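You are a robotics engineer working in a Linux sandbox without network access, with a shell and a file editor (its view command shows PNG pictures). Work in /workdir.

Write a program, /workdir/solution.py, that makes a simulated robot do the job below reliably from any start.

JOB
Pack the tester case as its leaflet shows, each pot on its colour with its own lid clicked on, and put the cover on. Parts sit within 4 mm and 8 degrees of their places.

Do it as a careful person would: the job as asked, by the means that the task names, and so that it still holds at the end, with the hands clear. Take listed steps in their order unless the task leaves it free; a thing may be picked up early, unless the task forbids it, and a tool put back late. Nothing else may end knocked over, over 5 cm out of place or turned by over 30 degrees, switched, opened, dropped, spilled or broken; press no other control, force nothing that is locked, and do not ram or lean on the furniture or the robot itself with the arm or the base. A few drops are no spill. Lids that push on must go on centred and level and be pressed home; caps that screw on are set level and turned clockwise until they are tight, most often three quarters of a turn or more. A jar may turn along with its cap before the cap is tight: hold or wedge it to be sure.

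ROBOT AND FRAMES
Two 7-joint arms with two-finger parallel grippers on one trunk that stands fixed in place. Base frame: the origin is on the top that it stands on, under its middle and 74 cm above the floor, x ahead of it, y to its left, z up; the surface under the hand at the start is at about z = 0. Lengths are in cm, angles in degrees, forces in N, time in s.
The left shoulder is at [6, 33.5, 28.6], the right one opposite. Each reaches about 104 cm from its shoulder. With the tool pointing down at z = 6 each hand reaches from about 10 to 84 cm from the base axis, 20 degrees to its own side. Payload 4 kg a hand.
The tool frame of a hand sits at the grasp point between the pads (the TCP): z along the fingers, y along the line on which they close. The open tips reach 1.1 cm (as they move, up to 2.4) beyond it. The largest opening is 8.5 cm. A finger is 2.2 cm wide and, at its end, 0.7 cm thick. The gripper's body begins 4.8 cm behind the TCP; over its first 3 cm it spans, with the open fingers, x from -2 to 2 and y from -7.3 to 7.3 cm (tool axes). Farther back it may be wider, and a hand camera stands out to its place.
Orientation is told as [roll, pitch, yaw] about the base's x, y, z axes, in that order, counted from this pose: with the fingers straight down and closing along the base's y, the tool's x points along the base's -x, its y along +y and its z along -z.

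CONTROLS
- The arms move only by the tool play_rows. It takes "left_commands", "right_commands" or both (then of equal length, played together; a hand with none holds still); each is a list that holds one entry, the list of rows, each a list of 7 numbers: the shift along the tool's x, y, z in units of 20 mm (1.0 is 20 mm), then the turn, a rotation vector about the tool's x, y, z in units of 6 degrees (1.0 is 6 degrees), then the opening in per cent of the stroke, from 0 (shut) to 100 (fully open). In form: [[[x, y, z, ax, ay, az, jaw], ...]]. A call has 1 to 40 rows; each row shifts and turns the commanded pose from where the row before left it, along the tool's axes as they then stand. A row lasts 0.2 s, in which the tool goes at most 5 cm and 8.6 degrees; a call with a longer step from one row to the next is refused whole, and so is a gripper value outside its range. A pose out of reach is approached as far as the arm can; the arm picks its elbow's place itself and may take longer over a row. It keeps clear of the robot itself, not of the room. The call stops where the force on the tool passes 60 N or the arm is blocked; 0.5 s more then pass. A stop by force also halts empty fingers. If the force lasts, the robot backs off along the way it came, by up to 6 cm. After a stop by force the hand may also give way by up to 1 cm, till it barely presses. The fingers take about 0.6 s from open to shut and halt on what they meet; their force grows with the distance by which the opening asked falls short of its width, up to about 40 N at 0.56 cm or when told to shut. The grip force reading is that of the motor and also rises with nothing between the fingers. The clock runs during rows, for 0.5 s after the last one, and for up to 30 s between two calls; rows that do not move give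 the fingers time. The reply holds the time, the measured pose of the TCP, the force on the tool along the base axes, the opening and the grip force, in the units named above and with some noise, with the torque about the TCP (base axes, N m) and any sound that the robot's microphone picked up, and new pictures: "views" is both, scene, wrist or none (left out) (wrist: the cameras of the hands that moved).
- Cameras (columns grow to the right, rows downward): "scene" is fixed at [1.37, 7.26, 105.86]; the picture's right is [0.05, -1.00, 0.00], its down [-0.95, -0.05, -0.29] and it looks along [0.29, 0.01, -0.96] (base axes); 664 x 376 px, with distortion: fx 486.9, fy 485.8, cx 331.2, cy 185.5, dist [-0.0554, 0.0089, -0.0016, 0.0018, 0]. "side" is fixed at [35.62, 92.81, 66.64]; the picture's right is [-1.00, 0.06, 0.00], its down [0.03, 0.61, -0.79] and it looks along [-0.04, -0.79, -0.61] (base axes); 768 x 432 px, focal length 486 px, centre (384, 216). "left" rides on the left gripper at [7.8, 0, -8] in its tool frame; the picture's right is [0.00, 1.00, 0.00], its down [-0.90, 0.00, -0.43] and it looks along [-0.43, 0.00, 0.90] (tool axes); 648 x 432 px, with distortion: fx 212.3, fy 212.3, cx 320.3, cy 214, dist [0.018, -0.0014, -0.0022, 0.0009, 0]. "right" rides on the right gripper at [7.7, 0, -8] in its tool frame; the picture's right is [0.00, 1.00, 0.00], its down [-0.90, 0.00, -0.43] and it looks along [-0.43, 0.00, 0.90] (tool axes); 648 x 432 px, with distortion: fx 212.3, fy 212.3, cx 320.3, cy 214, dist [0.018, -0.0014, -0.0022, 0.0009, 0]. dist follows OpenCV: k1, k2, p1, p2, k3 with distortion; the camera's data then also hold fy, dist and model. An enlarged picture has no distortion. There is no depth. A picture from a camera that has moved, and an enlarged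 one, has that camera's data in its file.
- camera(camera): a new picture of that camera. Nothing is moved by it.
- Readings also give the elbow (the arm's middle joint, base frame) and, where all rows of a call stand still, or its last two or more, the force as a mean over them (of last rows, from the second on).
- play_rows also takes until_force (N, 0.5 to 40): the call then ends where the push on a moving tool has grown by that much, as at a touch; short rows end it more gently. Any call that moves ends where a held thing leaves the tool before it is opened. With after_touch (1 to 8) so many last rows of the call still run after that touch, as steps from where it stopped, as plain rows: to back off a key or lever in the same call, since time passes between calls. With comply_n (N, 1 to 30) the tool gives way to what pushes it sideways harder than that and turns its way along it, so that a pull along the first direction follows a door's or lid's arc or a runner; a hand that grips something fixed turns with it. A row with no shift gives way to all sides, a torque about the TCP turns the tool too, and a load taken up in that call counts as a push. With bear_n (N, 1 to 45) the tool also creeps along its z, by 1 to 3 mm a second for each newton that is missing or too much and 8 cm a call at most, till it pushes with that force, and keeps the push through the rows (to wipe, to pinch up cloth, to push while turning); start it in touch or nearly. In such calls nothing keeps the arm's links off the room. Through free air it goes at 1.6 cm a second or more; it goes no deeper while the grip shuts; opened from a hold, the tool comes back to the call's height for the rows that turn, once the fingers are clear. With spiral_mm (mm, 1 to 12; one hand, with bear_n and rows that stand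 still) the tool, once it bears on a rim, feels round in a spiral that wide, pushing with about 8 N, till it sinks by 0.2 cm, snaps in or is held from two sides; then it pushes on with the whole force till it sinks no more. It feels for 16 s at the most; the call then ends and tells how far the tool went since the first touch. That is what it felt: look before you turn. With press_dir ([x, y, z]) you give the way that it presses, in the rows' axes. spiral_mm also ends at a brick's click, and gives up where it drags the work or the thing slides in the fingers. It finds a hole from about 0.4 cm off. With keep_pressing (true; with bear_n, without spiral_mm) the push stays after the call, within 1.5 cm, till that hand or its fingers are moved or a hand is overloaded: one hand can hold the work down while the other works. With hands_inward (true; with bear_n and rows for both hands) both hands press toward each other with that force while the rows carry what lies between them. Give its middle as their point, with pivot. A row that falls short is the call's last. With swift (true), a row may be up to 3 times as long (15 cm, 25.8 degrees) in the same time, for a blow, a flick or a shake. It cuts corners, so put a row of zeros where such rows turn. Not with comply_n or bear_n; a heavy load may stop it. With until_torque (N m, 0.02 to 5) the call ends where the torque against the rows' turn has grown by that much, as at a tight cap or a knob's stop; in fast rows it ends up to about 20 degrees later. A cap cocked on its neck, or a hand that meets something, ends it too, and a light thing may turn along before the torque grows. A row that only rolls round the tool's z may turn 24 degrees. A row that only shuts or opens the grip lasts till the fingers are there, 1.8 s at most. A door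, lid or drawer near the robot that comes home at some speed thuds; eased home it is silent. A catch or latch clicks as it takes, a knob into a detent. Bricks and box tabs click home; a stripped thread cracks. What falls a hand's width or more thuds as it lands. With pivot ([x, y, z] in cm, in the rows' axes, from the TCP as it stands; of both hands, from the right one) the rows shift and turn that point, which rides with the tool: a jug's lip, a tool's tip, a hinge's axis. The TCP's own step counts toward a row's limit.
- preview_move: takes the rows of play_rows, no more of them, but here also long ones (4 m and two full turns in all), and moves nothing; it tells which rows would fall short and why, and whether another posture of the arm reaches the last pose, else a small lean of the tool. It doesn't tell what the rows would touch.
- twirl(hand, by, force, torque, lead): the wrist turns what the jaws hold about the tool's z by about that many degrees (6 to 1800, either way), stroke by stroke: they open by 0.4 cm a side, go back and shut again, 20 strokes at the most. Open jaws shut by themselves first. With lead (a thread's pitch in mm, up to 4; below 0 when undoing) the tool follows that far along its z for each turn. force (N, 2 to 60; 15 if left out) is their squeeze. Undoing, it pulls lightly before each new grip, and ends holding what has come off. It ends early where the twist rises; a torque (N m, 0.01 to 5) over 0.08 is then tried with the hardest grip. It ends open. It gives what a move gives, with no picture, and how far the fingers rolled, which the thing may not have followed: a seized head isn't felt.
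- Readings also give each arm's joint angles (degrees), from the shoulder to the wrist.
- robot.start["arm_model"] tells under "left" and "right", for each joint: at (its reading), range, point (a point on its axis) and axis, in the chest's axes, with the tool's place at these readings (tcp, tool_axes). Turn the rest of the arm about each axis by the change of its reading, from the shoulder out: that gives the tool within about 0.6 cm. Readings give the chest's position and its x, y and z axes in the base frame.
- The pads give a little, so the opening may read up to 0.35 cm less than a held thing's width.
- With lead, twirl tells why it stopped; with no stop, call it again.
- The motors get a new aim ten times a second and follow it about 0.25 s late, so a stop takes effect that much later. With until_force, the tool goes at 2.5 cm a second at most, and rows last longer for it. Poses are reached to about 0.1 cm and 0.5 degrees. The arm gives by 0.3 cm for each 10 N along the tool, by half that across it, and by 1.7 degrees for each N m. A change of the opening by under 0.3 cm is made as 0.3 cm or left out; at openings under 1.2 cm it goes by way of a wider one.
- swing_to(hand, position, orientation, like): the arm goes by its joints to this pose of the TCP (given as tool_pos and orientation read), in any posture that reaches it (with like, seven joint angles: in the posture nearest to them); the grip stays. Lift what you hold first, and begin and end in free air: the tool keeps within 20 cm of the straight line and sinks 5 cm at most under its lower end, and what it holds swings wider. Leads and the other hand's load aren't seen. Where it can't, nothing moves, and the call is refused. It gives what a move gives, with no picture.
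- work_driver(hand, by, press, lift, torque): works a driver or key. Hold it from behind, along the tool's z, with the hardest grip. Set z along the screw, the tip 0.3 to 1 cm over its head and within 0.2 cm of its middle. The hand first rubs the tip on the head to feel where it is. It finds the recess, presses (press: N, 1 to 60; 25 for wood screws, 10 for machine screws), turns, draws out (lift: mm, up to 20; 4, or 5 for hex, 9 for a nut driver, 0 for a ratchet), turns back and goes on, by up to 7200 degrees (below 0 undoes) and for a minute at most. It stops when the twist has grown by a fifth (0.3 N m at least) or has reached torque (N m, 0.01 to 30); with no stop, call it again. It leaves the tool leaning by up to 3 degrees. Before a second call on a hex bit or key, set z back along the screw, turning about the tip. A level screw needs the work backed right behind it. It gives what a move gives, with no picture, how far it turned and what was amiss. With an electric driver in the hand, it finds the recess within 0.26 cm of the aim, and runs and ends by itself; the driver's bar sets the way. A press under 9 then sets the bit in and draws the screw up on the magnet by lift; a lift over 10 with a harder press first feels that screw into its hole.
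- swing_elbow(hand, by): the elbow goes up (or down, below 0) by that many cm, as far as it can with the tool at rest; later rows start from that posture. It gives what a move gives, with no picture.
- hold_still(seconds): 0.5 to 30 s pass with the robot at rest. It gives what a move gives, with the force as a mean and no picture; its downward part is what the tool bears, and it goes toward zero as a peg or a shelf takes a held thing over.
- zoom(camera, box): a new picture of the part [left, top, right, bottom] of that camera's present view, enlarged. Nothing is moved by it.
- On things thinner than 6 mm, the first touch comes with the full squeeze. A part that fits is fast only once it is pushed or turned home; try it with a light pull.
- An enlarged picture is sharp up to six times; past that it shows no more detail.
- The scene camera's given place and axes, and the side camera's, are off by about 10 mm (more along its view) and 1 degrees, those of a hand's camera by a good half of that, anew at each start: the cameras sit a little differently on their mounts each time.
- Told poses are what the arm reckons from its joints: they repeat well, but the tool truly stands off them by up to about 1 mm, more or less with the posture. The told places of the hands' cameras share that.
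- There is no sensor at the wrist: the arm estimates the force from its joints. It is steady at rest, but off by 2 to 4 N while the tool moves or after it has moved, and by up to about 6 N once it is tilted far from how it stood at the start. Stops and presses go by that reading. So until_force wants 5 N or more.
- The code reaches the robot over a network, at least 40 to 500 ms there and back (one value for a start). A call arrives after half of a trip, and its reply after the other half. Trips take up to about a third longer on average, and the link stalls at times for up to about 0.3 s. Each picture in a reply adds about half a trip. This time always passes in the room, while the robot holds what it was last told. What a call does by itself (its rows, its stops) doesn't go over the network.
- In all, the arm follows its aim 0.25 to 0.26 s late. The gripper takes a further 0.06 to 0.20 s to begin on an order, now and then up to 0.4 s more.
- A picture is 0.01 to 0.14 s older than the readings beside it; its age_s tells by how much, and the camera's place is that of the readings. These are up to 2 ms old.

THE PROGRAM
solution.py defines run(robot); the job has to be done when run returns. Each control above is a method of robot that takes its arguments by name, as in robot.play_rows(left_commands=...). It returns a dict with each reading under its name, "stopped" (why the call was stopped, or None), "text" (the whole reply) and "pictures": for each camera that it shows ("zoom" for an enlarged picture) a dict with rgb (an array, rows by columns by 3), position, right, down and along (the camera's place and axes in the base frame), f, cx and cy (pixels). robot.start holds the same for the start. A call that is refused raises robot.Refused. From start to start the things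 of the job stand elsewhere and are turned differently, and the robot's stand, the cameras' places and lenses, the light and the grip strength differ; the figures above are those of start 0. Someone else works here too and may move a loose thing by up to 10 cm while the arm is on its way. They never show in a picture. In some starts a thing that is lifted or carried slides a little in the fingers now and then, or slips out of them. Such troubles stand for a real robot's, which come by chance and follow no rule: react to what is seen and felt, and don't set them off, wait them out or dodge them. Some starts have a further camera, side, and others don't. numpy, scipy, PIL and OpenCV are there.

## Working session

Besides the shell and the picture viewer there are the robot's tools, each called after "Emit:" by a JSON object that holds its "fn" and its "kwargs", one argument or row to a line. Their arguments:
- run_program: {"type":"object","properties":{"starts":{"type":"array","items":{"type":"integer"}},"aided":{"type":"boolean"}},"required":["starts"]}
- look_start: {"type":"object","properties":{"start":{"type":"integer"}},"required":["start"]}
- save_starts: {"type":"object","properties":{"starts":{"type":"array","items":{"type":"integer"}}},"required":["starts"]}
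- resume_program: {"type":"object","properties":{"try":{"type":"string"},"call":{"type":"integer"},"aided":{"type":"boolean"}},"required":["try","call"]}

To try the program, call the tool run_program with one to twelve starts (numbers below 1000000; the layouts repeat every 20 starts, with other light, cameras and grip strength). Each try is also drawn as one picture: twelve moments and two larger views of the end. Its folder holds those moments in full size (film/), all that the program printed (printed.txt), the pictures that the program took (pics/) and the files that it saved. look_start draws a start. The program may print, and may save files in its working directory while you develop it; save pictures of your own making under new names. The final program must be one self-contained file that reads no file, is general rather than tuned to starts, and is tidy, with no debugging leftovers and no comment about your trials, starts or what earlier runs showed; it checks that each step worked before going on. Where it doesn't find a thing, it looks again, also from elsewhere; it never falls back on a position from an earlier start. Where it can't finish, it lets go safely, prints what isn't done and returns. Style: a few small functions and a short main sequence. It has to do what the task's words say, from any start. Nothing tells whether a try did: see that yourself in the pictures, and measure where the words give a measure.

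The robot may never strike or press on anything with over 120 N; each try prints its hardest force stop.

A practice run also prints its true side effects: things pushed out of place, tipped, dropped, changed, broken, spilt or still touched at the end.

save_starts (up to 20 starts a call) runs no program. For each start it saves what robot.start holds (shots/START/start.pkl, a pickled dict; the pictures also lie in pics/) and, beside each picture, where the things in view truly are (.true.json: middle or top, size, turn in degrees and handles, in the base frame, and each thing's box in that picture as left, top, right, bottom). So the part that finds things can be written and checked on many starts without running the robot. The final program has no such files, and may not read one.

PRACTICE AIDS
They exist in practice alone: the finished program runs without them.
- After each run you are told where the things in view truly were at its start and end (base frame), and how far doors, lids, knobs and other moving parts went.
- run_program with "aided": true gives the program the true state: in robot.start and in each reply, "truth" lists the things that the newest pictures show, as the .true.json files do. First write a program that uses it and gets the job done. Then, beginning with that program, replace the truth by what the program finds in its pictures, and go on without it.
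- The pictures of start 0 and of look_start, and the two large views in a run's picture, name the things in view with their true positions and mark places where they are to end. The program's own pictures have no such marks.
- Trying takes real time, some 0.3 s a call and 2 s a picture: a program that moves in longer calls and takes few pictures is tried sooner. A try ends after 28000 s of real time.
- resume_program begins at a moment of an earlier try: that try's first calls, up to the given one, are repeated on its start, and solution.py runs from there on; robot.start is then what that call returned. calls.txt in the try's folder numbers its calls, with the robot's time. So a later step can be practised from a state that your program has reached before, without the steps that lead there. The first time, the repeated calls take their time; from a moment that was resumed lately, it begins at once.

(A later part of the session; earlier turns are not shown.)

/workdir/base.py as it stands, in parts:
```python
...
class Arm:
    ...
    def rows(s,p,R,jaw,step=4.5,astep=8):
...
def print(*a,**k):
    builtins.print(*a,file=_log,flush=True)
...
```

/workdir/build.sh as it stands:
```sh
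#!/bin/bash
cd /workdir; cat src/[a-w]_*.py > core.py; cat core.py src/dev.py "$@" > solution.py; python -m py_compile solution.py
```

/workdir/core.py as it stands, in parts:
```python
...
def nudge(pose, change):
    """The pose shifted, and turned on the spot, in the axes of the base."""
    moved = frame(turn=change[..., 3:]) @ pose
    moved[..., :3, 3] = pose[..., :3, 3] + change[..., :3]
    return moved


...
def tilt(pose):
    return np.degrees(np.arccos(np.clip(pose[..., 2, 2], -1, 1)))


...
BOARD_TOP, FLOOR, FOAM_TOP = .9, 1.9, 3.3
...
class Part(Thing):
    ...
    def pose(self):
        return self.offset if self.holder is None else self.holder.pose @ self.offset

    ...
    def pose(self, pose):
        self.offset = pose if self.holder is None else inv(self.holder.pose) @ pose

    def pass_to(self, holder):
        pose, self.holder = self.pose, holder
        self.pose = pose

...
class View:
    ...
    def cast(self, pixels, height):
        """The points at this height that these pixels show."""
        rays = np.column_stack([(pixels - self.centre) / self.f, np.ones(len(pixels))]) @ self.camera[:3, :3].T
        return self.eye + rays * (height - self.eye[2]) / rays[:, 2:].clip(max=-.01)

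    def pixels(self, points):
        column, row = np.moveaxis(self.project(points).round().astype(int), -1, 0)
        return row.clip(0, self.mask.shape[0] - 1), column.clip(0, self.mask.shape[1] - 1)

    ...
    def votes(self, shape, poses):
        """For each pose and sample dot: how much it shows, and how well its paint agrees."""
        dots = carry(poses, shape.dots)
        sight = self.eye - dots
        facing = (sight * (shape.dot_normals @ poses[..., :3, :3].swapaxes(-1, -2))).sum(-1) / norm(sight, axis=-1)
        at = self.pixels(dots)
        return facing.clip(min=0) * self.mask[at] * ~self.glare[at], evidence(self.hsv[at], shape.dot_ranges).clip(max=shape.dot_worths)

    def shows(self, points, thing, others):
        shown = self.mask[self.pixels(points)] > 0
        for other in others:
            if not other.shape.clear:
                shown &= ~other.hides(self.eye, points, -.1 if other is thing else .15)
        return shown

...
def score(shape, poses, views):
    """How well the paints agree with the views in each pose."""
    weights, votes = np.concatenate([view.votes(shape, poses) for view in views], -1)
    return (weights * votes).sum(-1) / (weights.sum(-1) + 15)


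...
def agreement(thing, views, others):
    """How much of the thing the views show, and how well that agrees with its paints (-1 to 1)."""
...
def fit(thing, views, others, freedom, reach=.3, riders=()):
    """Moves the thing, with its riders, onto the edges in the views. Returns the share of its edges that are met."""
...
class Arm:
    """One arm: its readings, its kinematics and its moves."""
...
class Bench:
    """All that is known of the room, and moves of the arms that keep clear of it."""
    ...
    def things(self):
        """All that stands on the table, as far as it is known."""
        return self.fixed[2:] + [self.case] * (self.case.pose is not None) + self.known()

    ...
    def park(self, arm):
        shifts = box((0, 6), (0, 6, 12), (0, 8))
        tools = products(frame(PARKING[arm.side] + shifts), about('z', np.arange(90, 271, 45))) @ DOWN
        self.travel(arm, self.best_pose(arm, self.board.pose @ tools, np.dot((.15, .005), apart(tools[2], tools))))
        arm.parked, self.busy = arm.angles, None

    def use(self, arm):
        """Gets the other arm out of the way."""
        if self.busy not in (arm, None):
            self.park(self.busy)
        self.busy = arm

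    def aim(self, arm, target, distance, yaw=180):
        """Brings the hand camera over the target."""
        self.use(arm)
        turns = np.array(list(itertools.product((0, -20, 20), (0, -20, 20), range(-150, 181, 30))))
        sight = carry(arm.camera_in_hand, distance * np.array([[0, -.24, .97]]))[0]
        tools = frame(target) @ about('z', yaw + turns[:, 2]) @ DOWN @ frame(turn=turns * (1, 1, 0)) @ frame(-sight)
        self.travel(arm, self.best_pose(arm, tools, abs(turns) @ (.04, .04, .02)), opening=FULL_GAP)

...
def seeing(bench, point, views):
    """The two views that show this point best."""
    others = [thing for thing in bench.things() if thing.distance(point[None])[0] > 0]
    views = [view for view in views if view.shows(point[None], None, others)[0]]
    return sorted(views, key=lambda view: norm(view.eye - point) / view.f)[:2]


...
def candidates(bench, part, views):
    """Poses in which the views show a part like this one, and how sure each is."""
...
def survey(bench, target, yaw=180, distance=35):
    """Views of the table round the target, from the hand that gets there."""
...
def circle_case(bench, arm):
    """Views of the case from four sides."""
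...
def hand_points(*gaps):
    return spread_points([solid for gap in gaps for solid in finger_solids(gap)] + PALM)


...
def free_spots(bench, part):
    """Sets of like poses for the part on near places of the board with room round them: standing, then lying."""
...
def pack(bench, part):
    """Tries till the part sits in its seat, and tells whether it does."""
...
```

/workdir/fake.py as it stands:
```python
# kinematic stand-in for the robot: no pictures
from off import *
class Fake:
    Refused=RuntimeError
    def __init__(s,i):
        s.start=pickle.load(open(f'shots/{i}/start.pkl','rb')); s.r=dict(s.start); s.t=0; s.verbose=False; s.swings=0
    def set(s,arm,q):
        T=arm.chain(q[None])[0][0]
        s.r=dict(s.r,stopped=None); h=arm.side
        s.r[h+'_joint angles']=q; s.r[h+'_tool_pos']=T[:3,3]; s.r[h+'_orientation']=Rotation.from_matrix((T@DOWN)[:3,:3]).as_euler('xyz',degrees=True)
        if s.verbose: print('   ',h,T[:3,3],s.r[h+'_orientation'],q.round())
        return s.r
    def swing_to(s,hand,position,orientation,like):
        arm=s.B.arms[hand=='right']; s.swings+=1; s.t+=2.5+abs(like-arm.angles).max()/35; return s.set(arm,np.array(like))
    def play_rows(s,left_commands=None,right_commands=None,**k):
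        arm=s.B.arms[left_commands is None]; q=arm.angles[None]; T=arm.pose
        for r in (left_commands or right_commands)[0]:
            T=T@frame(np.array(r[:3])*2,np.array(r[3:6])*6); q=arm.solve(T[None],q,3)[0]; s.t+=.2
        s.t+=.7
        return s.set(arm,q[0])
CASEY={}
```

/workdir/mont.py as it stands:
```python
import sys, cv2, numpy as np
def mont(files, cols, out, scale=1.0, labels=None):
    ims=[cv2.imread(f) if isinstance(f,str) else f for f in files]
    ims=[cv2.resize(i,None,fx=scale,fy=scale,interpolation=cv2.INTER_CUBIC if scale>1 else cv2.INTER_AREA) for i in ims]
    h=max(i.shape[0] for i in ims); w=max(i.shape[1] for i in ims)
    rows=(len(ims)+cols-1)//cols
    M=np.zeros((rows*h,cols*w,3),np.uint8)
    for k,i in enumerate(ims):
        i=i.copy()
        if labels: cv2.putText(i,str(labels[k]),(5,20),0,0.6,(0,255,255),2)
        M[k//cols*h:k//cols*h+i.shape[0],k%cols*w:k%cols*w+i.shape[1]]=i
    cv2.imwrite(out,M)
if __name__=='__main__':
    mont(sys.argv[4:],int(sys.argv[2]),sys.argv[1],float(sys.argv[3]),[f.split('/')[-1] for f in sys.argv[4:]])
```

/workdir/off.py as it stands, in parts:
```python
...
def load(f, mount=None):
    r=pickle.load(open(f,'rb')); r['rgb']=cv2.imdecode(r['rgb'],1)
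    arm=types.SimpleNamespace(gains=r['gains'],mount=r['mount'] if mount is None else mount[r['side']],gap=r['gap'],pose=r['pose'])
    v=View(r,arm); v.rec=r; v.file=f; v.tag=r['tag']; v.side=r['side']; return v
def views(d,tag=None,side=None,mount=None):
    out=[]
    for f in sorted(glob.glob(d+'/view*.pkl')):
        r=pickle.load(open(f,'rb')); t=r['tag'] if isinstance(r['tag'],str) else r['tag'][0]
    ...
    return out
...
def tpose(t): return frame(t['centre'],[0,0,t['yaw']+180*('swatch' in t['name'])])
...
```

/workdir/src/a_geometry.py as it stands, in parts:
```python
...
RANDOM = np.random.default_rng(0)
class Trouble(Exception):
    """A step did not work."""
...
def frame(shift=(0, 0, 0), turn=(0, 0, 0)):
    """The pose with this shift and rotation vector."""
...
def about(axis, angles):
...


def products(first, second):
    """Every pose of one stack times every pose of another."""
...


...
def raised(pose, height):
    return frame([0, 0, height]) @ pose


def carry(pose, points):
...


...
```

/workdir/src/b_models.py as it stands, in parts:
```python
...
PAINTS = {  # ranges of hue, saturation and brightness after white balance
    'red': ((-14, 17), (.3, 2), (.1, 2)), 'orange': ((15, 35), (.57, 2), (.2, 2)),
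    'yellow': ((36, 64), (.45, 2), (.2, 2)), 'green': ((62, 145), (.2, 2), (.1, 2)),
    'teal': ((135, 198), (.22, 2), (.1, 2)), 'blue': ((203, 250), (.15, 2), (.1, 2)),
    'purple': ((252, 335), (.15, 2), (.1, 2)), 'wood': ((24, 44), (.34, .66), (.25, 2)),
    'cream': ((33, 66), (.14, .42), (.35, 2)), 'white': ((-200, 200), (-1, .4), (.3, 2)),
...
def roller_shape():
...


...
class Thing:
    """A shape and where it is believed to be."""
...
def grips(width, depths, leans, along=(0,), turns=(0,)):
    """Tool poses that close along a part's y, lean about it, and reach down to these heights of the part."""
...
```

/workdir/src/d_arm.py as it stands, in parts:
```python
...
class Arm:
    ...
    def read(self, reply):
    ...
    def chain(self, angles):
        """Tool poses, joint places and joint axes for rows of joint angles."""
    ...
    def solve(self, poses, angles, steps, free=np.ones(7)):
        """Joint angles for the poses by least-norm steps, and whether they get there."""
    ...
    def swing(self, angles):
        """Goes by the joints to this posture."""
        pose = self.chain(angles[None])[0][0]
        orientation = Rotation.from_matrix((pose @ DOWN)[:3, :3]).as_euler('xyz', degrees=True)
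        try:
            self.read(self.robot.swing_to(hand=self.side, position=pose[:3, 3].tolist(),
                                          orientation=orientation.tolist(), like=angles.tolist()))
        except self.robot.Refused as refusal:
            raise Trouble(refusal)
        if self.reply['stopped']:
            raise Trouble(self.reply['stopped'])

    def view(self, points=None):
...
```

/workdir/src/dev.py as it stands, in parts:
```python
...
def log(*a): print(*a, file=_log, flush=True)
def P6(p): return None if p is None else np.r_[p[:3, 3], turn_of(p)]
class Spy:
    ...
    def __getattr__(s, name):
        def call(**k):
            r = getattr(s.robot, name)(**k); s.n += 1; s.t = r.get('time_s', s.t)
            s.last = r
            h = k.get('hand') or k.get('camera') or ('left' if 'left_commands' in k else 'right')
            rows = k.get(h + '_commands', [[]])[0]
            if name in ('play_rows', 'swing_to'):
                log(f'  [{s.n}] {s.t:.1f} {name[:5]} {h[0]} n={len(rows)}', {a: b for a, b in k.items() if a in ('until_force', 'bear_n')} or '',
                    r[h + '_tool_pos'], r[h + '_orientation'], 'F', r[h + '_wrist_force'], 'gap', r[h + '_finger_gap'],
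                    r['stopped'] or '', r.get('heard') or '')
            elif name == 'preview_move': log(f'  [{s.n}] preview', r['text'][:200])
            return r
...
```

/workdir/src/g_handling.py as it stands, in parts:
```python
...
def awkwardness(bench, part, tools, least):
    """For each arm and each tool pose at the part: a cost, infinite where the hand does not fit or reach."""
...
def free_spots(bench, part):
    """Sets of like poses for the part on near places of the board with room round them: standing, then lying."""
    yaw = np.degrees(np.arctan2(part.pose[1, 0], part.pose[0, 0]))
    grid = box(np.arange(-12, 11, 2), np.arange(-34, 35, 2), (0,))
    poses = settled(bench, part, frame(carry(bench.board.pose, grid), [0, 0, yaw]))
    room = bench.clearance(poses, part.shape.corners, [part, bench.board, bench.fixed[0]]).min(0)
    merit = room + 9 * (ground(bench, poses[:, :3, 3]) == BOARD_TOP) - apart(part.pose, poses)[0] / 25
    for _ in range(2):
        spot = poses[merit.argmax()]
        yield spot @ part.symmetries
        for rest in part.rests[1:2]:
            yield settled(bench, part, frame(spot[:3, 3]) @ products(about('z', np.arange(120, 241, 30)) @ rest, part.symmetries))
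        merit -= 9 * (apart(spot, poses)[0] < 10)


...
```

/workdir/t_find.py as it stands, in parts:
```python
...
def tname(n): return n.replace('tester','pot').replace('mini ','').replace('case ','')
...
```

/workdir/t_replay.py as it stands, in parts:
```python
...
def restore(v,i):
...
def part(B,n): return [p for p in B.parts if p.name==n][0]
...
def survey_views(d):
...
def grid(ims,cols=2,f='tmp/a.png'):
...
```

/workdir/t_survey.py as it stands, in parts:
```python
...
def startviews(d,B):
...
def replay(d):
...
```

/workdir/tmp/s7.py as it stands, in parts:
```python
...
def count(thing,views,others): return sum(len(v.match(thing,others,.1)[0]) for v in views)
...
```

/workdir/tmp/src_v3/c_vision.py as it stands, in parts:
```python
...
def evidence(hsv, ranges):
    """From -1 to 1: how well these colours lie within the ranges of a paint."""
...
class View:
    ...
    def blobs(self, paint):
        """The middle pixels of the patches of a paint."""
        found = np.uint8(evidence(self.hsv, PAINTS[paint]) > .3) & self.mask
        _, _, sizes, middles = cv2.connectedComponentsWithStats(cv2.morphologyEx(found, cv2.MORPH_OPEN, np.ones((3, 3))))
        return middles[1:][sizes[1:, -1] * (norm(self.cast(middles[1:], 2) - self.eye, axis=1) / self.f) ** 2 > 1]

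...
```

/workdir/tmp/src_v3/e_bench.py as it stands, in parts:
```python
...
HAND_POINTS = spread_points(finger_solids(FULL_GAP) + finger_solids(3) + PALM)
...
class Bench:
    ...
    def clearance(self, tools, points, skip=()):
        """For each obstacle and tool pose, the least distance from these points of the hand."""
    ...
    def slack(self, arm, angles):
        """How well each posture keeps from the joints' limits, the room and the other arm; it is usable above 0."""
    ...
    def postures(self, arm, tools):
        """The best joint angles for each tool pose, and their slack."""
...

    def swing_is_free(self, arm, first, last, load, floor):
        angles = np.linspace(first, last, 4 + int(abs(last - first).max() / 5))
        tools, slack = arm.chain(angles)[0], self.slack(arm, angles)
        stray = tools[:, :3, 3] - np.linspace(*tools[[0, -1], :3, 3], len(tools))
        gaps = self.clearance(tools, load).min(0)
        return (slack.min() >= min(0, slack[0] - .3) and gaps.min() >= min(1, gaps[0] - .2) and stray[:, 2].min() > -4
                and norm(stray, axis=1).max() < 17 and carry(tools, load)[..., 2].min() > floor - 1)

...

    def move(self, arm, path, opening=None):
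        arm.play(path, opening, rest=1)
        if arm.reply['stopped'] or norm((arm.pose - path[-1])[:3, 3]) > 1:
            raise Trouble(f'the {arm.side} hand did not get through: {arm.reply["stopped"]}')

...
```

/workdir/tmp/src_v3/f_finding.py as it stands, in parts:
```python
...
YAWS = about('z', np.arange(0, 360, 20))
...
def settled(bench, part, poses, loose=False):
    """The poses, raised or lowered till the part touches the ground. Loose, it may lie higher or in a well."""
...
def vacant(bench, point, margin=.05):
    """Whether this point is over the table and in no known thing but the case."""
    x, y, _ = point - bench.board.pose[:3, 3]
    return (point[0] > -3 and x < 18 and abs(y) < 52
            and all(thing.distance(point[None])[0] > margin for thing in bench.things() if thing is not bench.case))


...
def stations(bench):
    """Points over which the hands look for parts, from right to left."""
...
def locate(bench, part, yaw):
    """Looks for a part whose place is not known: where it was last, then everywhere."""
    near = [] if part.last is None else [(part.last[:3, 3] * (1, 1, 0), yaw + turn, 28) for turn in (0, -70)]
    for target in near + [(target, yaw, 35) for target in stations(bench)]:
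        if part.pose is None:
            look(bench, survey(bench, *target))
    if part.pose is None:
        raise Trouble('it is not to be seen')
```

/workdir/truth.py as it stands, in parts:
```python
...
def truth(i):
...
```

View /workdir/tmp/a.png

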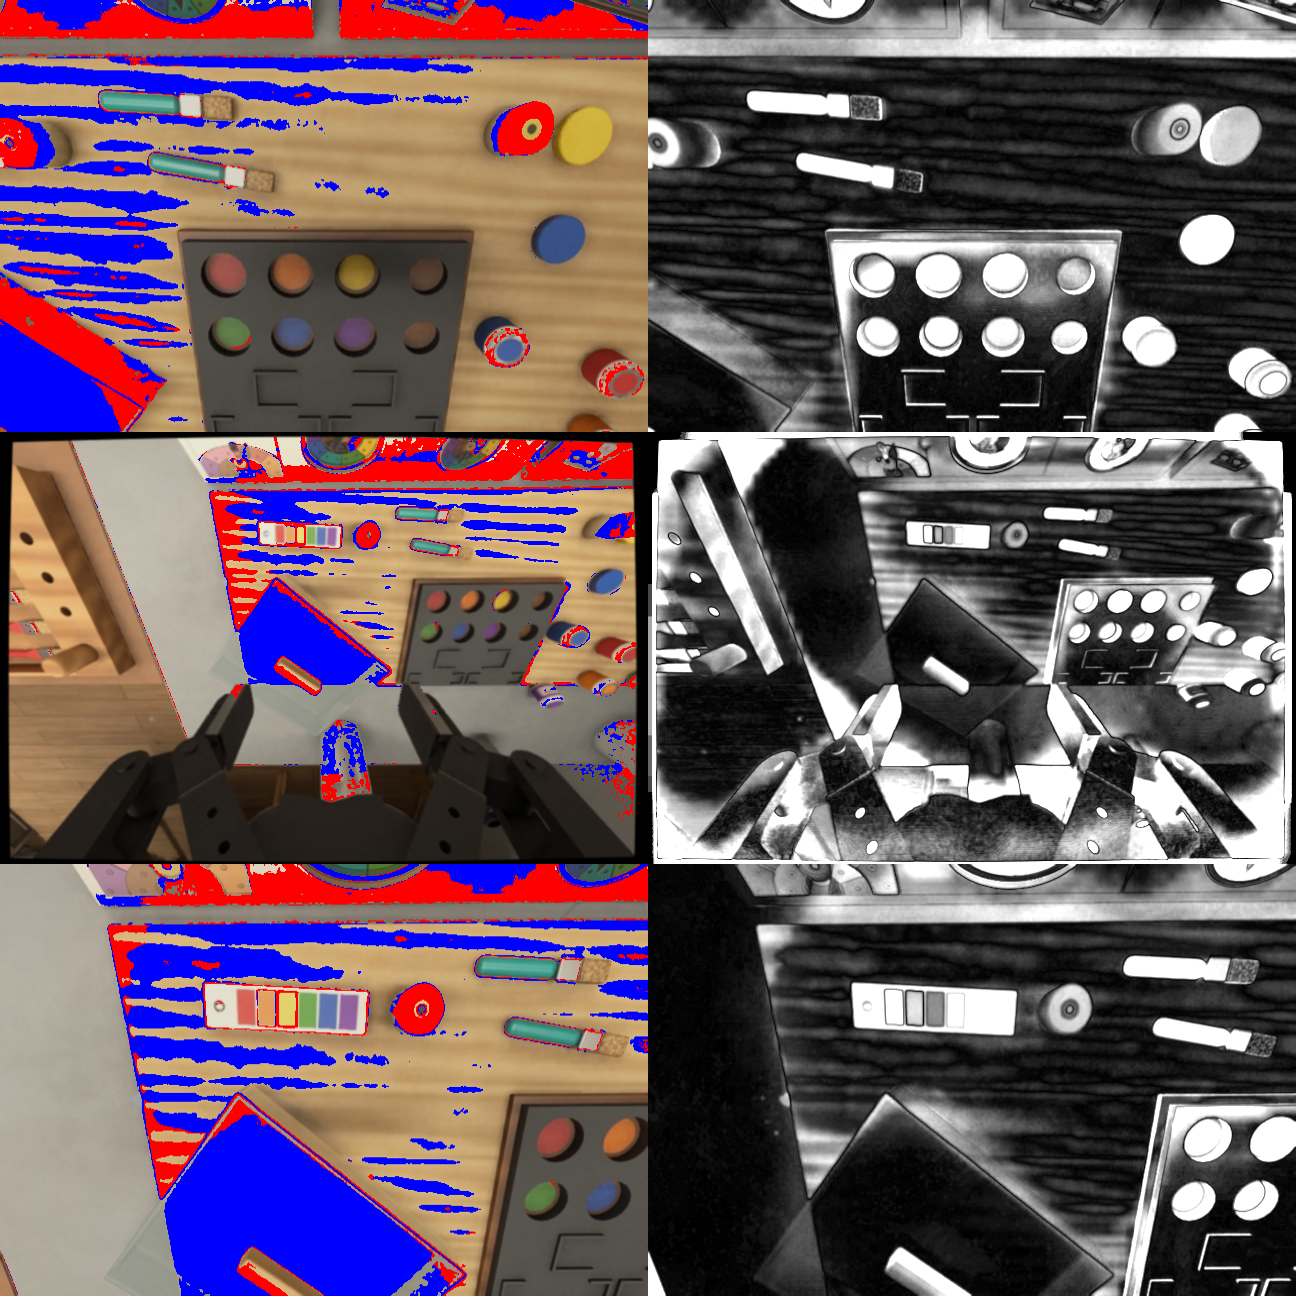

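```bash
cd /workdir && cat t_survey.py && python - <<'E'
def sub(f,a,b):
    s=open(f).read(); assert s.count(a)==1,(f,a,s.count(a)); open(f,'w').write(s.replace(a,b))
c='src/c_vision.py'
sub(c,'''        """The middle pixels of the patches of a paint."""
        found = np.uint8(evidence(self.hsv, PAINTS[paint]) > .3) & self.mask
''','''        """The middle pixels of the patches of a paint that stand out from what is round them."""
        backdrop = cv2.resize(cv2.medianBlur(np.uint8(self.rgb[4::8, 4::8].clip(0, 1) * 255), 25), self.mask.shape[::-1]) / 255
        contrast = norm(np.subtract(*[rgb / (rgb.max(-1, keepdims=True) + .05) for rgb in (self.rgb, backdrop)]), axis=-1)
        found = np.uint8((evidence(self.hsv, PAINTS[paint]) > .3) & (contrast > .09)) & self.mask
''')
e='src/e_bench.py'
s=open(e).read()
a=s.index('    def swing_is_free'); b=s.index('    def move(self')
s=s[:a]+'''    def margins(self, arm, angles, load, floor):
        """What each posture has to spare toward the arm's limits, each obstacle and the least height of the load."""
        tools = arm.chain(angles)[0]
        return np.vstack([self.slack(arm, angles), self.clearance(tools, load) - 1, carry(tools, load)[..., 2].min(1) - floor + 1])

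    def swing_is_free(self, arm, first, last, *load):
        """Whether the swing runs fairly straight and keeps clear of everything, or as clear as it begins."""
        angles = np.linspace(first, last, 4 + int(abs(last - first).max() / 4))
        places = arm.chain(angles)[0][:, :3, 3]
        stray = places - np.linspace(places[0], places[-1], len(places))
        if stray[:, 2].min() < -4 or norm(stray, axis=1).max() > 17:
            return False
        margins = self.margins(arm, angles, *load)
        return (margins >= np.minimum(0, margins[:, :1] - .3)).all()

    def detour(self, arm, ends, *load):
        """Postures that join two postures by free swings, found by growing a random tree from each; or None."""
        trees = [[[end]] for end in ends]
        for step in range(1500):
            side = step % 2
            path, rest = [tree[int(len(tree) * RANDOM.random() ** 2)] for tree in (trees[side], trees[1 - side])]
            stop = path[-1] + RANDOM.random() * .6 * (rest[-1] - path[-1]) + RANDOM.normal(0, min(3 + step / 6, 12), 7)
            if self.margins(arm, stop[None], *load).min() > .3 and self.swing_is_free(arm, path[-1], stop, *load):
                trees[side].append(path + [stop])
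                if self.swing_is_free(arm, rest[-1], stop, *load):
                    return (path + [stop] + rest[::-1])[::-1 if side else 1]

    def route(self, arm, goal, direct, load, floor):
        """Postures that lead from above the hand to above the goal by free swings, or None."""
        ends = np.array([arm.angles, self.postures(arm, goal[None])[0][0]])
        tools = arm.chain(ends)[0]
        lifts = floor - carry(tools, load)[..., 2].min(1)
        tops = [arm.solve(frame(np.outer((lifts + extra).clip(min=0), (0, 0, 1))) @ tools, ends, 5) for extra in (0, 3.5, 8)]
        for stops, reached in tops if direct else ():
            if reached.all() and self.swing_is_free(arm, *stops, load, floor):
                return stops
        return self.detour(arm, tops[0][0], load, floor)

    def travel(self, arm, goal, opening=None, load=HAND_POINTS, floor=11):
        """Lifts the hand, swings it across and lowers it to the goal."""
        for attempt in range(4):
            stops = self.route(arm, goal, not attempt, load, floor)
            if stops is None:
                break
            lift = (arm.chain(np.array([arm.angles, stops[0]]))[0][:, 2, 3]) @ (-1, 1)
            if lift > .2:
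                self.move(arm, [raised(arm.pose, lift)])
            if all(map(arm.swing, stops[1:])):
                return self.move(arm, [goal], opening)
        raise Trouble(f'the {arm.side} hand has no free way')

'''+s[b:]
open(e,'w').write(s)
sub('src/d_arm.py','''        """Goes by the joints to this posture."""''','''        """Goes by the joints to this posture. Tells whether the robot took the order."""''')
sub('src/d_arm.py','''        except self.robot.Refused as refusal:
            raise Trouble(refusal)
        if self.reply['stopped']:
            raise Trouble(self.reply['stopped'])
''','''        except self.robot.Refused:
            return False
        if self.reply['stopped']:
            raise Trouble(self.reply['stopped'])
        return True
''')
sub('src/dev.py',"            r = getattr(s.robot, name)(**k); s.n += 1;","            try: r = getattr(s.robot, name)(**k)\n            except s.Refused as e: log('   REFUSED', name, k, e); raise\n            s.n += 1;")
g='src/g_handling.py'
sub(g,'''        for rest in part.rests[1:2]:
            yield settled(bench, part, frame(spot[:3, 3]) @ products(about('z', np.arange(120, 241, 30)) @ rest, part.symmetries))
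''','''        if len(part.rests) > 1:
            lying = settled(bench, part, frame(spot[:3, 3]) @ products(YAWS, about('y', [90, -90])))
            costs = awkwardness(bench, part, products(lying, part.grips[5:7]), .3).reshape(2, len(lying), -1).min((0, 2))
            yield products(lying[np.argsort(costs)[:8]], part.symmetries)
''')
f='src/f_finding.py'
sub(f,'point[0] > -3 and','point[0] > -8 and')
sub(f,'''    for target in near + [(target, yaw, 35) for target in stations(bench)]:''','''    for target in near + [(target, yaw, 35) for target in stations(bench)] + [((0, y, 2), 270, 28) for y in (-17, 17)]:''')
E
./build.sh
```

```text
# replays the start-up of recorded runs: calibration, board, look
from t_replay import *
from t_find import tname
import core
def startviews(d,B):
    vs=[]
    for f in sorted(glob.glob('runs/%s/view*.pkl'%d)):
        r=pickle.load(open(f,'rb'))
        if r['tag']!='start': break
        v=load(f); v.arm=B.arms[v.side=='right']; vs.append(v)
    return vs
def replay(d):
    i=int(d.split('start')[1]); F=Fake(i%20); B=F.B=Bench(F); vs=startviews(d,B)[2:]
    t=time.time(); assert B.find_case(vs[:1]); B.board.pose=B.room.pose=frame(B.case.pose[:3,3]*(1,1,0)+(5.5,0,0))
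    pairs=[(a,b) for a,b in zip(vs,vs[1:]) if a.f<213<b.f and norm(a.rec['pose']-b.rec['pose'])<.1]
    views=[v for p in pairs for v in p]; close=[v for v in vs[1:] if v not in views]
    B.calibrate(views[::2]+close); B.find_board(views[::2]); t1=time.time()-t
    return B,views,i,t1
def report(B,i):
    out=[]
    for t in truth(i%20):
        c=np.array(t['centre']); ps=[p for p in B.known() if p.name==tname(t['name'])]
        if not ps: out.append(f"MISSING {t['name']}"); continue
        p=min(ps,key=lambda p:norm(p.pose[:3,3]-c)); e=norm(p.pose[:3,3]-c); tl=tilt(p.pose); tl=min(tl,180-tl) if 'brush' in p.name else tl
        if e>.25 or abs(tl-t['tilt'])>5 or p.sure<1.1: out.append(f"{p.name} e{e:.2f} tilt {tl:.0f}/{t['tilt']} sure {p.sure:.2f}")
    return out
if __name__=='__main__':
    for d in sys.argv[1:]:
        B,views,i,t1=replay(d); t=time.time(); look(B,views)
        print(d,'t %.0f %.0f'%(t1,time.time()-t),'case',P6(B.case.pose)[[0,1,5]],report(B,i),[p.name for p in B.parts if p.pose is None],flush=True)
```

```bash
cd /workdir && cat truth.py; sed -n 1,30p t_find.py; cat > t_dry.py <<'E'
# dry run of the whole sequence with true poses and no pictures; argv: shuffle(0/1) layouts...
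from t_replay import *
from t_find import tname
import core, types
LOG=[]
core.log=lambda *a:None; core.P6=P6; core.TAG=['']; core.SKIP=[]; core.JOG=lambda *a:0
def scene(i,shuffle):
    F=Fake(i); B=F.B=Bench(F); T=truth(i)
    tt={t['name']:t for t in T}
    sw=[t for t in T if 'brush' in t['name']]
    B.case.pose=CASE(i); B.board.pose=B.room.pose=B.case.pose@frame([5.5,0,0])
    used=[]
    for p in B.parts:
        tt=[t for t in T if tname(t['name'])==p.name and t not in used]
        if tt: used.append(tt[0]); p.pose=tpose(tt[0])@about('y',90*(tt[0]['tilt']>60))
    for p in B.parts:
        if p.pose is None: p.pose=settled(B,p,B.board.pose[None]@frame([5,-20,0]))[0]; p.pose=next(free_spots(B,p))[0]
    if shuffle:
        R=np.random.default_rng(shuffle*100+i)
        for p in B.parts:
            for k in range(30):
                a=R.random()*7; q=nudge(p.pose,np.r_[R.uniform(3,10)*np.array([np.cos(a),np.sin(a)]),0,0,0,R.uniform(-40,40)]); q=settled(B,p,q[None])[0]
                g=B.clearance(q[None],np.vstack([p.shape.corners,p.shape.dots]),[p,B.board,B.fixed[0]]).min()
                if g>1.5 and q[0,3]>-3 and abs(q[1,3]-B.board.pose[1,3])<43: p.pose=q; break
    return B,F
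import glob
def CASE(i):
    d=[d for d in NEW+DIRS if d.endswith('start%d'%i)][0]
    return pickle.load(open(d+'/scene.pkl','rb'))['case'] if os.path.exists(d+'/scene.pkl') else MOUNTS[d]['case']
def flook(B,views):
    for p in B.parts:
        if p.pose is None and p.last is not None: p.pose=p.last
core.look=flook; Arm.view=lambda *a:None
def fsight(B,arm,p,views): p.held_fit=0
core.sight=fsight; Bench.fit_case=lambda *a:1; Bench.case_fit=0; core.check=lambda *a:None
_play=Arm.play
def play(arm,poses,opening=None,rest=0,**o):
    if o.get('until_force')==6: poses=[raised(poses[-1],.35)]
    _play(arm,poses,opening,rest,**o); arm.snaps=1
    arm.gap=max(arm.opening,CUR[0].width) if arm.opening==0 else arm.opening
Arm.play=play
_read=Arm.read
def read(arm,r):
    g=getattr(arm,'gap',None); _read(arm,r)
    if g is not None: arm.gap=g
Arm.read=read
CUR=[None]
_pick=core.pick
def pick(B,p,*a): CUR[0]=p; return _pick(B,p,*a)
core.pick=pick
_det=Bench.detour
def det(s,arm,ends,*l):
    t=time.time(); r=_det(s,arm,ends,*l); LOG.append(f"{CUR[0] and CUR[0].name[:8]}:{arm.side[0]}{len(r) if r else 'FAIL'}/{time.time()-t:.0f}s"); return r
Bench.detour=det
_aside=core.set_aside
def aside(B,p,w): r=_aside(B,p,w); LOG.append(f'ASIDE({p.name},{r})'); return r
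core.set_aside=aside
if __name__=='__main__':
  sh=int(sys.argv[1])
  for i in map(int,sys.argv[2:]):
    B,F=scene(i,sh); LOG.clear(); t0=time.time(); CUR[0]=B.parts[0]
    left,right=B.arms
    try:
        B.aim(left,(30,12,0),44)
        for arm in (right,left):
            circle_case(B,arm)
            for target in stations(B):
                if (target[1]>-3)==(arm is left) and not survey(B,target): LOG.append('NOSURVEY')
        for p in B.parts:
            if p.name=='cover': survey(B,B.case.pose[:3,3]+(0,0,FOAM_TOP),distance=25)
            q=p.pose[:3,3].copy()
            if not pack(B,p): LOG.append(f'NOTDONE {p.name} {q}'); p.pose=B.case.pose@p.seat; p.pass_to(B.case)
        B.use(None)
    except Trouble as e: LOG.append('TROUBLE '+str(e))
    print(i,'%.0fs'%(time.time()-t0),'swings',F.swings,*LOG,flush=True)
E
(timeout 560 python t_dry.py 0 18 19 6 11 16 15 > tmp/d1.txt 2>&1 &  timeout 560 python t_survey.py 017_start23 017_start38 017_start46 > tmp/d2.txt 2>&1; wait); cat tmp/d1.txt tmp/d2.txt
```

```text
import json,glob
def truth(i):
    out=[]
    for f in sorted(glob.glob(f'shots/{i}/pics/*.true.json')):
        for t in json.load(open(f))['things']:
            if not any(o['name']==t['name'] and o['centre']==t['centre'] for o in out): out.append(t)
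    return out
from fake import *
import time,sys
def bench_for(d):
    i=int(d.split('start')[1]); F=Fake(i); B=F.B=Bench(F); B.case.pose=MOUNTS[d]['case']; B.board.pose=B.room.pose=B.case.pose@frame([5.5,0,0]); return B,truth(i)
def tname(n): return n.replace('tester','pot').replace('mini ','').replace('case ','')
def one(d):
    B,T=bench_for(d); V=views(d,'survey',mount=MOUNTS[d]); t0=time.time(); seen=set(); out=[]
    for p in B.parts:
        if p.name in seen: continue
        seen.add(p.name); t1=time.time(); C=sorted(candidates(B,p,V),key=lambda c:-c[1]); tt=[t for t in T if tname(t['name'])==p.name]
        out.append((d[14:],p.name,time.time()-t1,[(s,min([norm(P[:3,3]-t['centre']) for t in tt],default=-1),tilt(P),P) for P,s in C],tt))
    return out
if __name__=='__main__':
  from multiprocessing import Pool
  cv2.setNumThreads(1)
  R=sum(Pool(2).map(one,NEW[int(sys.argv[1]):int(sys.argv[2])]),[]); pickle.dump(R,open('tmp/find.pkl','wb'))
  for d,n,t,C,tt in R:
      if len(sys.argv)>3: print(d,n,'%.1fs'%t,len(C),' | '.join('%.2f e%.1f t%.0f'%c[:3] for c in C[:4]),[t['tilt'] for t in tt])
  for n in dict.fromkeys(r[1] for r in R):
      rr=[r for r in R if r[1]==n]; good=[];bad=[];err=[];terr=[]
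      for d,_,t,C,tt in rr:
          for x in tt or [None]:
              c=[c for c in C if x is None or norm(c[3][:3,3]-x['centre'])<1.2]
              good.append(c[0][0] if c else -1)
              if c and x: err.append(norm(c[0][3][:3,3]-x['centre'])); terr.append(abs(min(c[0][2],180-c[0][2] if n=='roller' else 999)-x['tilt']))
          bad.append(max([c[0] for c in C if (c[1]>2.5 if tt else norm((c[3]-C[0][3])[:3,3])>2.5)],default=-1))
      print('%-12s %.1fs'%(n,np.mean([r[2] for r in rr])),'true',np.sort(good)[:4],np.median(good).round(2),'false',np.sort(bad)[-3:],'err',np.sort(err)[-2:],'tilt',np.sort(terr)[-3:].round())
orange pot: the right hand has no free way
brush: no grip gets at it
brush: no grip gets at it
brush: no grip gets at it
brush: no grip gets at it
brush: no grip gets at it
brush: no grip gets at it
brush: no grip gets at it
18 71s swings 100 red pot:r6/0s orange p:rFAIL/10s orange p:r11/3s orange p:r7/1s green po:l3/0s ASIDE(swatch book,False) ASIDE(cover,True) ASIDE(swatch book,False) ASIDE(cover,True) ASIDE(swatch book,False) ASIDE(cover,True) ASIDE(swatch book,False) ASIDE(cover,True) ASIDE(swatch book,False) ASIDE(cover,True) ASIDE(swatch book,False) ASIDE(cover,True) ASIDE(swatch book,False) ASIDE(cover,True) NOTDONE swatch book [43.3 38.   1.6] ASIDE(brush,False) ASIDE(brush,False) ASIDE(brush,False) ASIDE(brush,False) ASIDE(brush,False) ASIDE(brush,False) ASIDE(brush,False) NOTDONE brush [46.5 16.4  1.5] cover:l7/1s
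19 40s swings 62 red pot:r5/0s yellow p:r5/0s
6 44s swings 60 red pot:r3/0s orange p:l3/0s
11 45s swings 65 red pot:r3/0s red pot:r5/0s orange p:l3/0s cover:l4/0s
16 39s swings 62 red pot:l3/0s red pot:r4/0s green po:l3/0s
15 39s swings 60 orange p:l3/0s
017_start23 t 2 101 case [31.63 10.31  0.07] ['green pot e0.19 tilt 1/0 sure 1.07', 'roller e19.35 tilt 96/0 sure 0.89', 'roller e0.10 tilt 0/0 sure 1.02', 'brush e0.57 tilt 7/0 sure 1.39', 'cover e0.26 tilt 2/0 sure 1.38', 'orange lid e0.09 tilt 14/24 sure 1.77', 'yellow lid e0.09 tilt 0/0 sure 0.92'] []
017_start38 t 2 83 case [26.71  0.3  -0.11] ['red pot e0.37 tilt 6/0 sure 1.25'] []
017_start46 t 2 98 case [31.65 15.41  0.03] ['swatch book e0.29 tilt 5/0 sure 1.78'] []
```

```bash
cd /workdir && cat > tmp/p2.py <<'E'
import sys; sys.path.insert(0,'/workdir')
from t_dry import *
B,F=scene(18,0); CUR[0]=B.parts[0]
print(B.case.pose[:3,3],B.board.pose[:3,3])
for a in B.arms[::-1]: B.busy=a; B.park(a)
for p in B.parts[:14]: p.pose=B.case.pose@p.seat; p.pass_to(B.case)
for p in B.parts[14:17]:
    goals=B.case.pose@p.seat@p.symmetries
    picks, places = products(p.pose @ p.symmetries, p.grips), products(goals, p.grips)
    ta,pu=awkwardness(B,p,picks,.08).reshape(2,-1,len(p.grips)),awkwardness(B,p,places,.05).reshape(2,-1,len(p.grips))
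    print(p.name,P6(p.pose),ta.min(),pu.min())
    g=B.clearance(picks,hand_points(p.width,p.width+.5),[p]); k=g.min(0).argmax(); print(k,g[:,k])
E
python tmp/p2.py; python - <<'E'
import sys; sys.path.insert(0,'/workdir')
from t_replay import *
vs,n=survey_views('017_start38')
B=restore(n,38); print(B.board.pose[:3,3],B.case.pose[:3,3])
for v in vs: v.arm.mount=[w for w in views('runs/017_start38','orange pot'.split()[0]) ] and v.arm.mount
grid([img(v) for v in vs[6:10]])
E
```

```text
[26.76  0.42  0.  ] [32.23  1.    0.  ]
swatch book [ 43.3  38.    1.6   0.    0.  102. ] inf 4.3912262690661805
46 [ 1.6   0.7  -0.65  3.    3.    3.    4.    4.    4.    4.    4.    4.    4.    4.    4.    4.    4.    4.    4.    4.    4.    4.    4.    0.28]
brush [41.3 15.6  1.5  0.   0.  94. ] 1.6317709000025435 2.5419898892561763
24 [1.3  0.4  3.   3.   3.   3.   2.76 2.8  4.   4.   4.   4.   4.   2.46 4.   4.   4.   4.   4.   4.   4.   4.   2.34 3.7 ]
brush [46.5 16.4  1.5  0.   0.  96. ] inf 2.503143397061793
22 [ 1.3   0.4  -1.42  3.    3.    3.    4.    4.    4.    4.    4.    4.    4.    4.    4.    4.    4.    4.    4.    4.    4.    4.    2.36  3.7 ]
[32.15  0.29  0.  ] [26.71  0.31  0.  ]
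```

View /workdir/tmp/a.png

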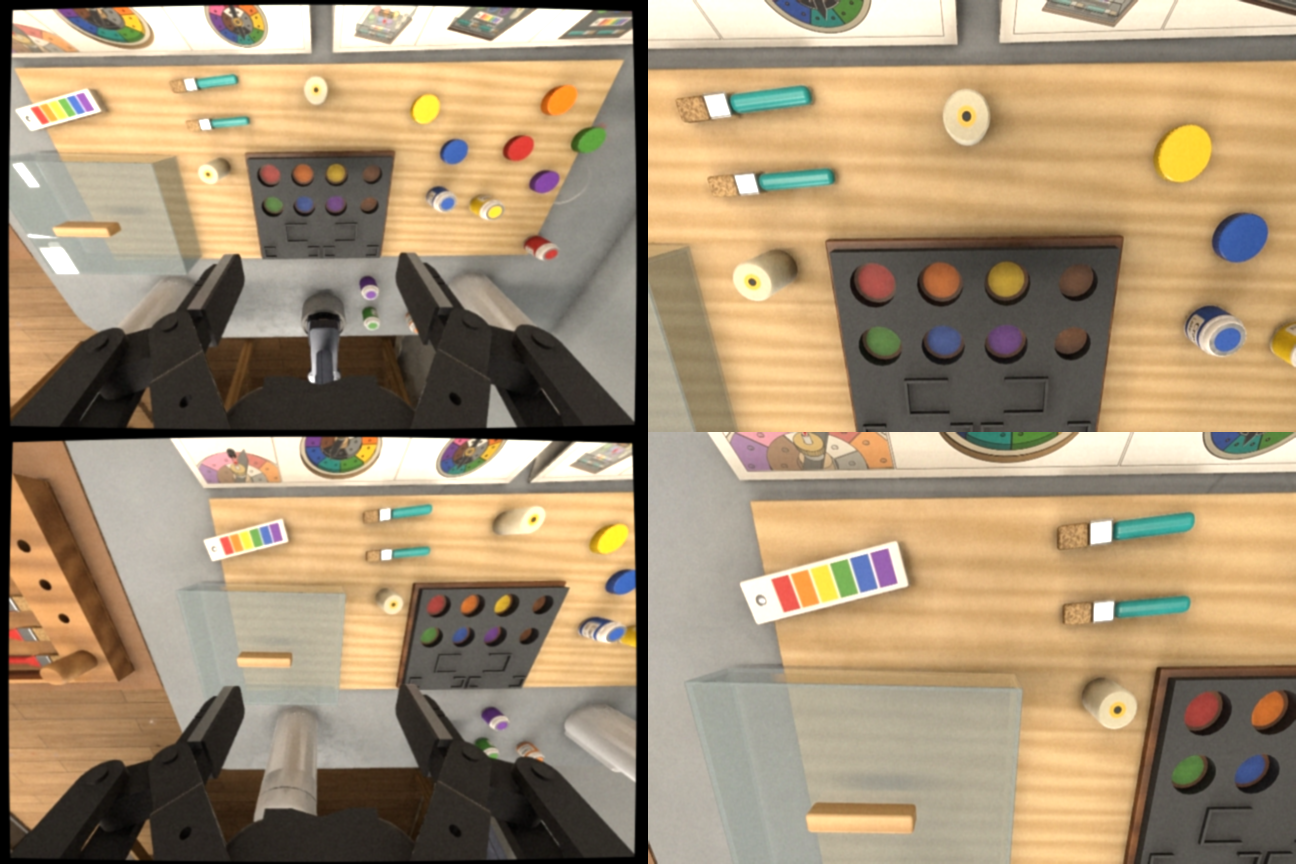

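```bash
cd /workdir && cat > tmp/leaf.py <<'E'
import sys; sys.path.insert(0,'/workdir')
from t_survey import *
for d in sys.argv[1:]:
    B,vs,i,_=replay(d); print(d,B.board.pose[:3,3],B.case.pose[:3,3])
    allv=[v for v in startviews(d,B)[2:]]
    sift=cv2.SIFT_create(3000,contrastThreshold=.02); K=[sift.detectAndCompute(cv2.cvtColor(img(v),cv2.COLOR_BGR2GRAY),v.mask) for v in allv]
    pts=[]
    for (a,(ka,da)),(b,(kb,db)) in itertools.combinations(zip(allv,K),2):
        if norm(a.eye-b.eye)<12: continue
        for m,n in cv2.BFMatcher().knnMatch(da,db,k=2):
            if m.distance<.7*n.distance:
                pa,pb=np.array([ka[m.queryIdx].pt]),np.array([kb[m.trainIdx].pt])
                ra,rb=[(v.cast(p,-50)[0]-v.eye) for v,p in ((a,pa),(b,pb))]; ra/=norm(ra); rb/=norm(rb)
                t=np.linalg.lstsq(np.c_[ra,-rb],b.eye-a.eye,rcond=None)[0]; p,q=a.eye+t[0]*ra,b.eye+t[1]*rb
                if norm(p-q)<.2 and t.min()>5 and ra@rb<.97: pts.append((p+q)/2-B.board.pose[:3,3])
    P=np.array(pts); P=P[(P[:,0]>16.5)&(P[:,0]<40)&(P[:,2]>0)&(P[:,2]<27)&(abs(P[:,1])<44)]
    f=least_squares(lambda x:x[0]+x[1]*P[:,2]-P[:,0],[18,.55],loss='cauchy',f_scale=.15); print(len(P),f.x,np.median(abs(f.fun)),np.percentile(P[:,2],[0,10,50,90]))
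E
python tmp/leaf.py 017_start38 017_start23 017_start46 017_start35
```

```text
017_start38 [32.15  0.28  0.  ] [26.71  0.3   0.  ]
59 [17.33  0.62] 0.07272475825621072 [0.92 1.51 3.06 4.  ]
017_start23 [37.09 10.34  0.  ] [31.63 10.3   0.  ]
70 [17.38  0.55] 0.062219822279528714 [0.98 1.83 3.68 4.65]
017_start46 [37.11 15.48  0.  ] [31.65 15.41  0.  ]
106 [17.49  0.55] 0.07688912709192586 [0.76 1.35 3.39 4.55]
017_start35 [37.16 -4.7   0.  ] [31.68 -4.71  0.  ]
89 [17.32  0.56] 0.06711657728711629 [0.83 1.39 3.16 4.85]
```

```bash
cd /workdir && cat > tmp/s9.py <<'E'
import sys; sys.path.insert(0,'/workdir')
from t_survey import *
import core
d=sys.argv[1]; B,vs,i,_=replay(d)
for p in B.parts:
    tt=[t for t in truth(i%20) if tname(t['name'])==p.name]
    if tt and p.name not in('roller','brush'): p.pose=tpose(tt[0])
p=part(B,'roller')
_s=core.sureness
for t in truth(i%20):
    if 'roller' in t['name']:
        p.pose=tpose(t); best=seeing(B,p.pose[:3,3],vs); print(t['centre'],[v.file[-7:] for v in best],score(p.shape,p.pose[None],best),agreement(p,best,B.things()),fit(p,best,B.things(),np.diag([.3,.3,.05,0,0,1]),.3),P6(p.pose))
        for v in best:
            w,vo=v.votes(p.shape,p.pose); at=v.pixels(carry(p.pose,p.shape.dots))
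            for k in set(p.shape.dot_paints):
                m=(p.shape.dot_paints==k)&(w>0); print('   ',k,w[m].sum().round(1),(w[m]@vo[m]/w[m].sum()).round(2),np.median(v.hsv[at][m],0))
p.pose=None
for s,q,_ in candidates(B,p,vs): print(round(s,2),q[:3,3],tilt(q).round())
E
python tmp/s9.py 017_start23
```

```text
[48.0, 31.1, 3.4] ['020.pkl', '018.pkl'] [-0.03] (np.float64(73.76121153620372), np.float64(-0.03307560757630353)) 0.76580495 [ 47.84  31.15   3.42  -0.    -0.   -91.99]
    yellow 8.8 -0.97 [47.72  0.39  0.87]
    cream 24.9 0.47 [35.8   0.34  0.66]
    dark 4.9 0.84 [42.12  0.39  0.41]
    yellow 5.8 -0.97 [51.62  0.4   0.8 ]
    cream 25.1 0.02 [35.44  0.42  0.6 ]
    dark 4.2 -0.2 [50.04  0.36  0.62]
[48.9, -3.0, 3.4] ['008.pkl', '018.pkl'] [0.17] (np.float64(83.20515469351993), np.float64(0.20531023567286164)) 0.7830357 [ 48.81  -2.98   3.36   0.     0.   117.85]
    yellow 8.1 -0.94 [58.25  0.4   1.  ]
    cream 29.0 0.17 [36.    0.38  0.81]
    dark 4.5 -0.2 [48.55  0.4   0.8 ]
    yellow 8.3 1.0 [45.01  0.64  0.8 ]
    cream 28.8 0.3 [36.22  0.37  0.62]
    dark 4.6 0.74 [42.63  0.58  0.47]
0.91 [56.38 -2.7   2.87] 15.0
0.32 [ -6.72 -37.7    2.49] 0.0
0.37 [ -6.69 -34.49   2.49] 0.0
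1.01 [48.81 -2.98  3.36] 0.0
0.89 [49.52 50.38  2.75] 88.0
0.66 [26.29 28.7   2.35] 87.0
0.92 [49.48 50.42  2.67] 95.0
0.86 [49.53 50.38  2.74] 84.0
0.59 [52.17 49.74  1.96] 104.0
0.62 [50.41 45.99  2.42] 84.0
```

```bash
cd /workdir && cat > tmp/s10.py <<'E'
import sys; sys.path.insert(0,'/workdir')
from t_find import *
sh=roller_shape(); rows={}
def add(d,v,t):
    th=Thing('',sh,tpose(t))
    if not v.shows(th.pose[None,:3,3],None,[])[0] or norm(v.eye-th.pose[:3,3])/v.f>.12: return
    s=fit(th,[v],[th],np.diag([.3,.3,.05,0,0,1]),.3)
    if s<.6: return
    w,vo=v.votes(sh,th.pose); at=v.pixels(carry(th.pose,sh.dots)); top=sh.dot_normals[:,2]>.9
    for k,m in (('ring',sh.dot_paints=='yellow'),('hole',sh.dot_paints=='dark'),('top',(sh.dot_paints=='cream')&top),('side',(sh.dot_paints=='cream')&~top)):
        m=m&(w>0.1)
        if m.sum()>2: rows.setdefault(k,[]).append(np.r_[np.median(v.hsv[at][m],0),s])
for d in NEW:
    T=truth(int(d.split('start')[1]))
    for v in views(d,'survey close',mount=MOUNTS[d]):
        for t in T:
            if 'roller' in t['name']: add(d,v,t)
for k,r in rows.items(): print(k,len(r)); print(np.percentile(r,[0,3,10,50,90,97,100],axis=0).T)
E
python tmp/s10.py
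```

```text
ring 30
[[39.9  40.31 40.45 41.84 44.2  47.79 55.38]
 [ 0.43  0.6   0.66  0.73  0.78  0.81  0.82]
 [ 0.56  0.63  0.77  0.97  1.13  1.25  1.36]
 [ 0.68  0.77  0.83  0.9   0.95  0.95  0.95]]
hole 30
[[24.68 32.59 36.82 39.79 45.41 48.56 51.36]
 [ 0.06  0.06  0.11  0.2   0.47  0.57  0.6 ]
 [ 0.15  0.18  0.22  0.31  0.44  0.46  0.47]
 [ 0.68  0.77  0.83  0.9   0.95  0.95  0.95]]
top 31
[[38.42 38.75 38.89 39.46 42.54 44.02 48.1 ]
 [ 0.21  0.22  0.22  0.27  0.29  0.3   0.32]
 [ 0.51  0.64  0.7   0.91  1.09  1.16  1.28]
 [ 0.68  0.77  0.83  0.9   0.95  0.95  0.95]]
side 32
[[35.57 35.65 35.84 37.04 38.93 41.03 41.45]
 [ 0.21  0.22  0.28  0.33  0.36  0.4   0.41]
 [ 0.53  0.56  0.58  0.63  0.84  0.97  0.97]
 [ 0.68  0.72  0.82  0.9   0.95  0.95  0.95]]
```

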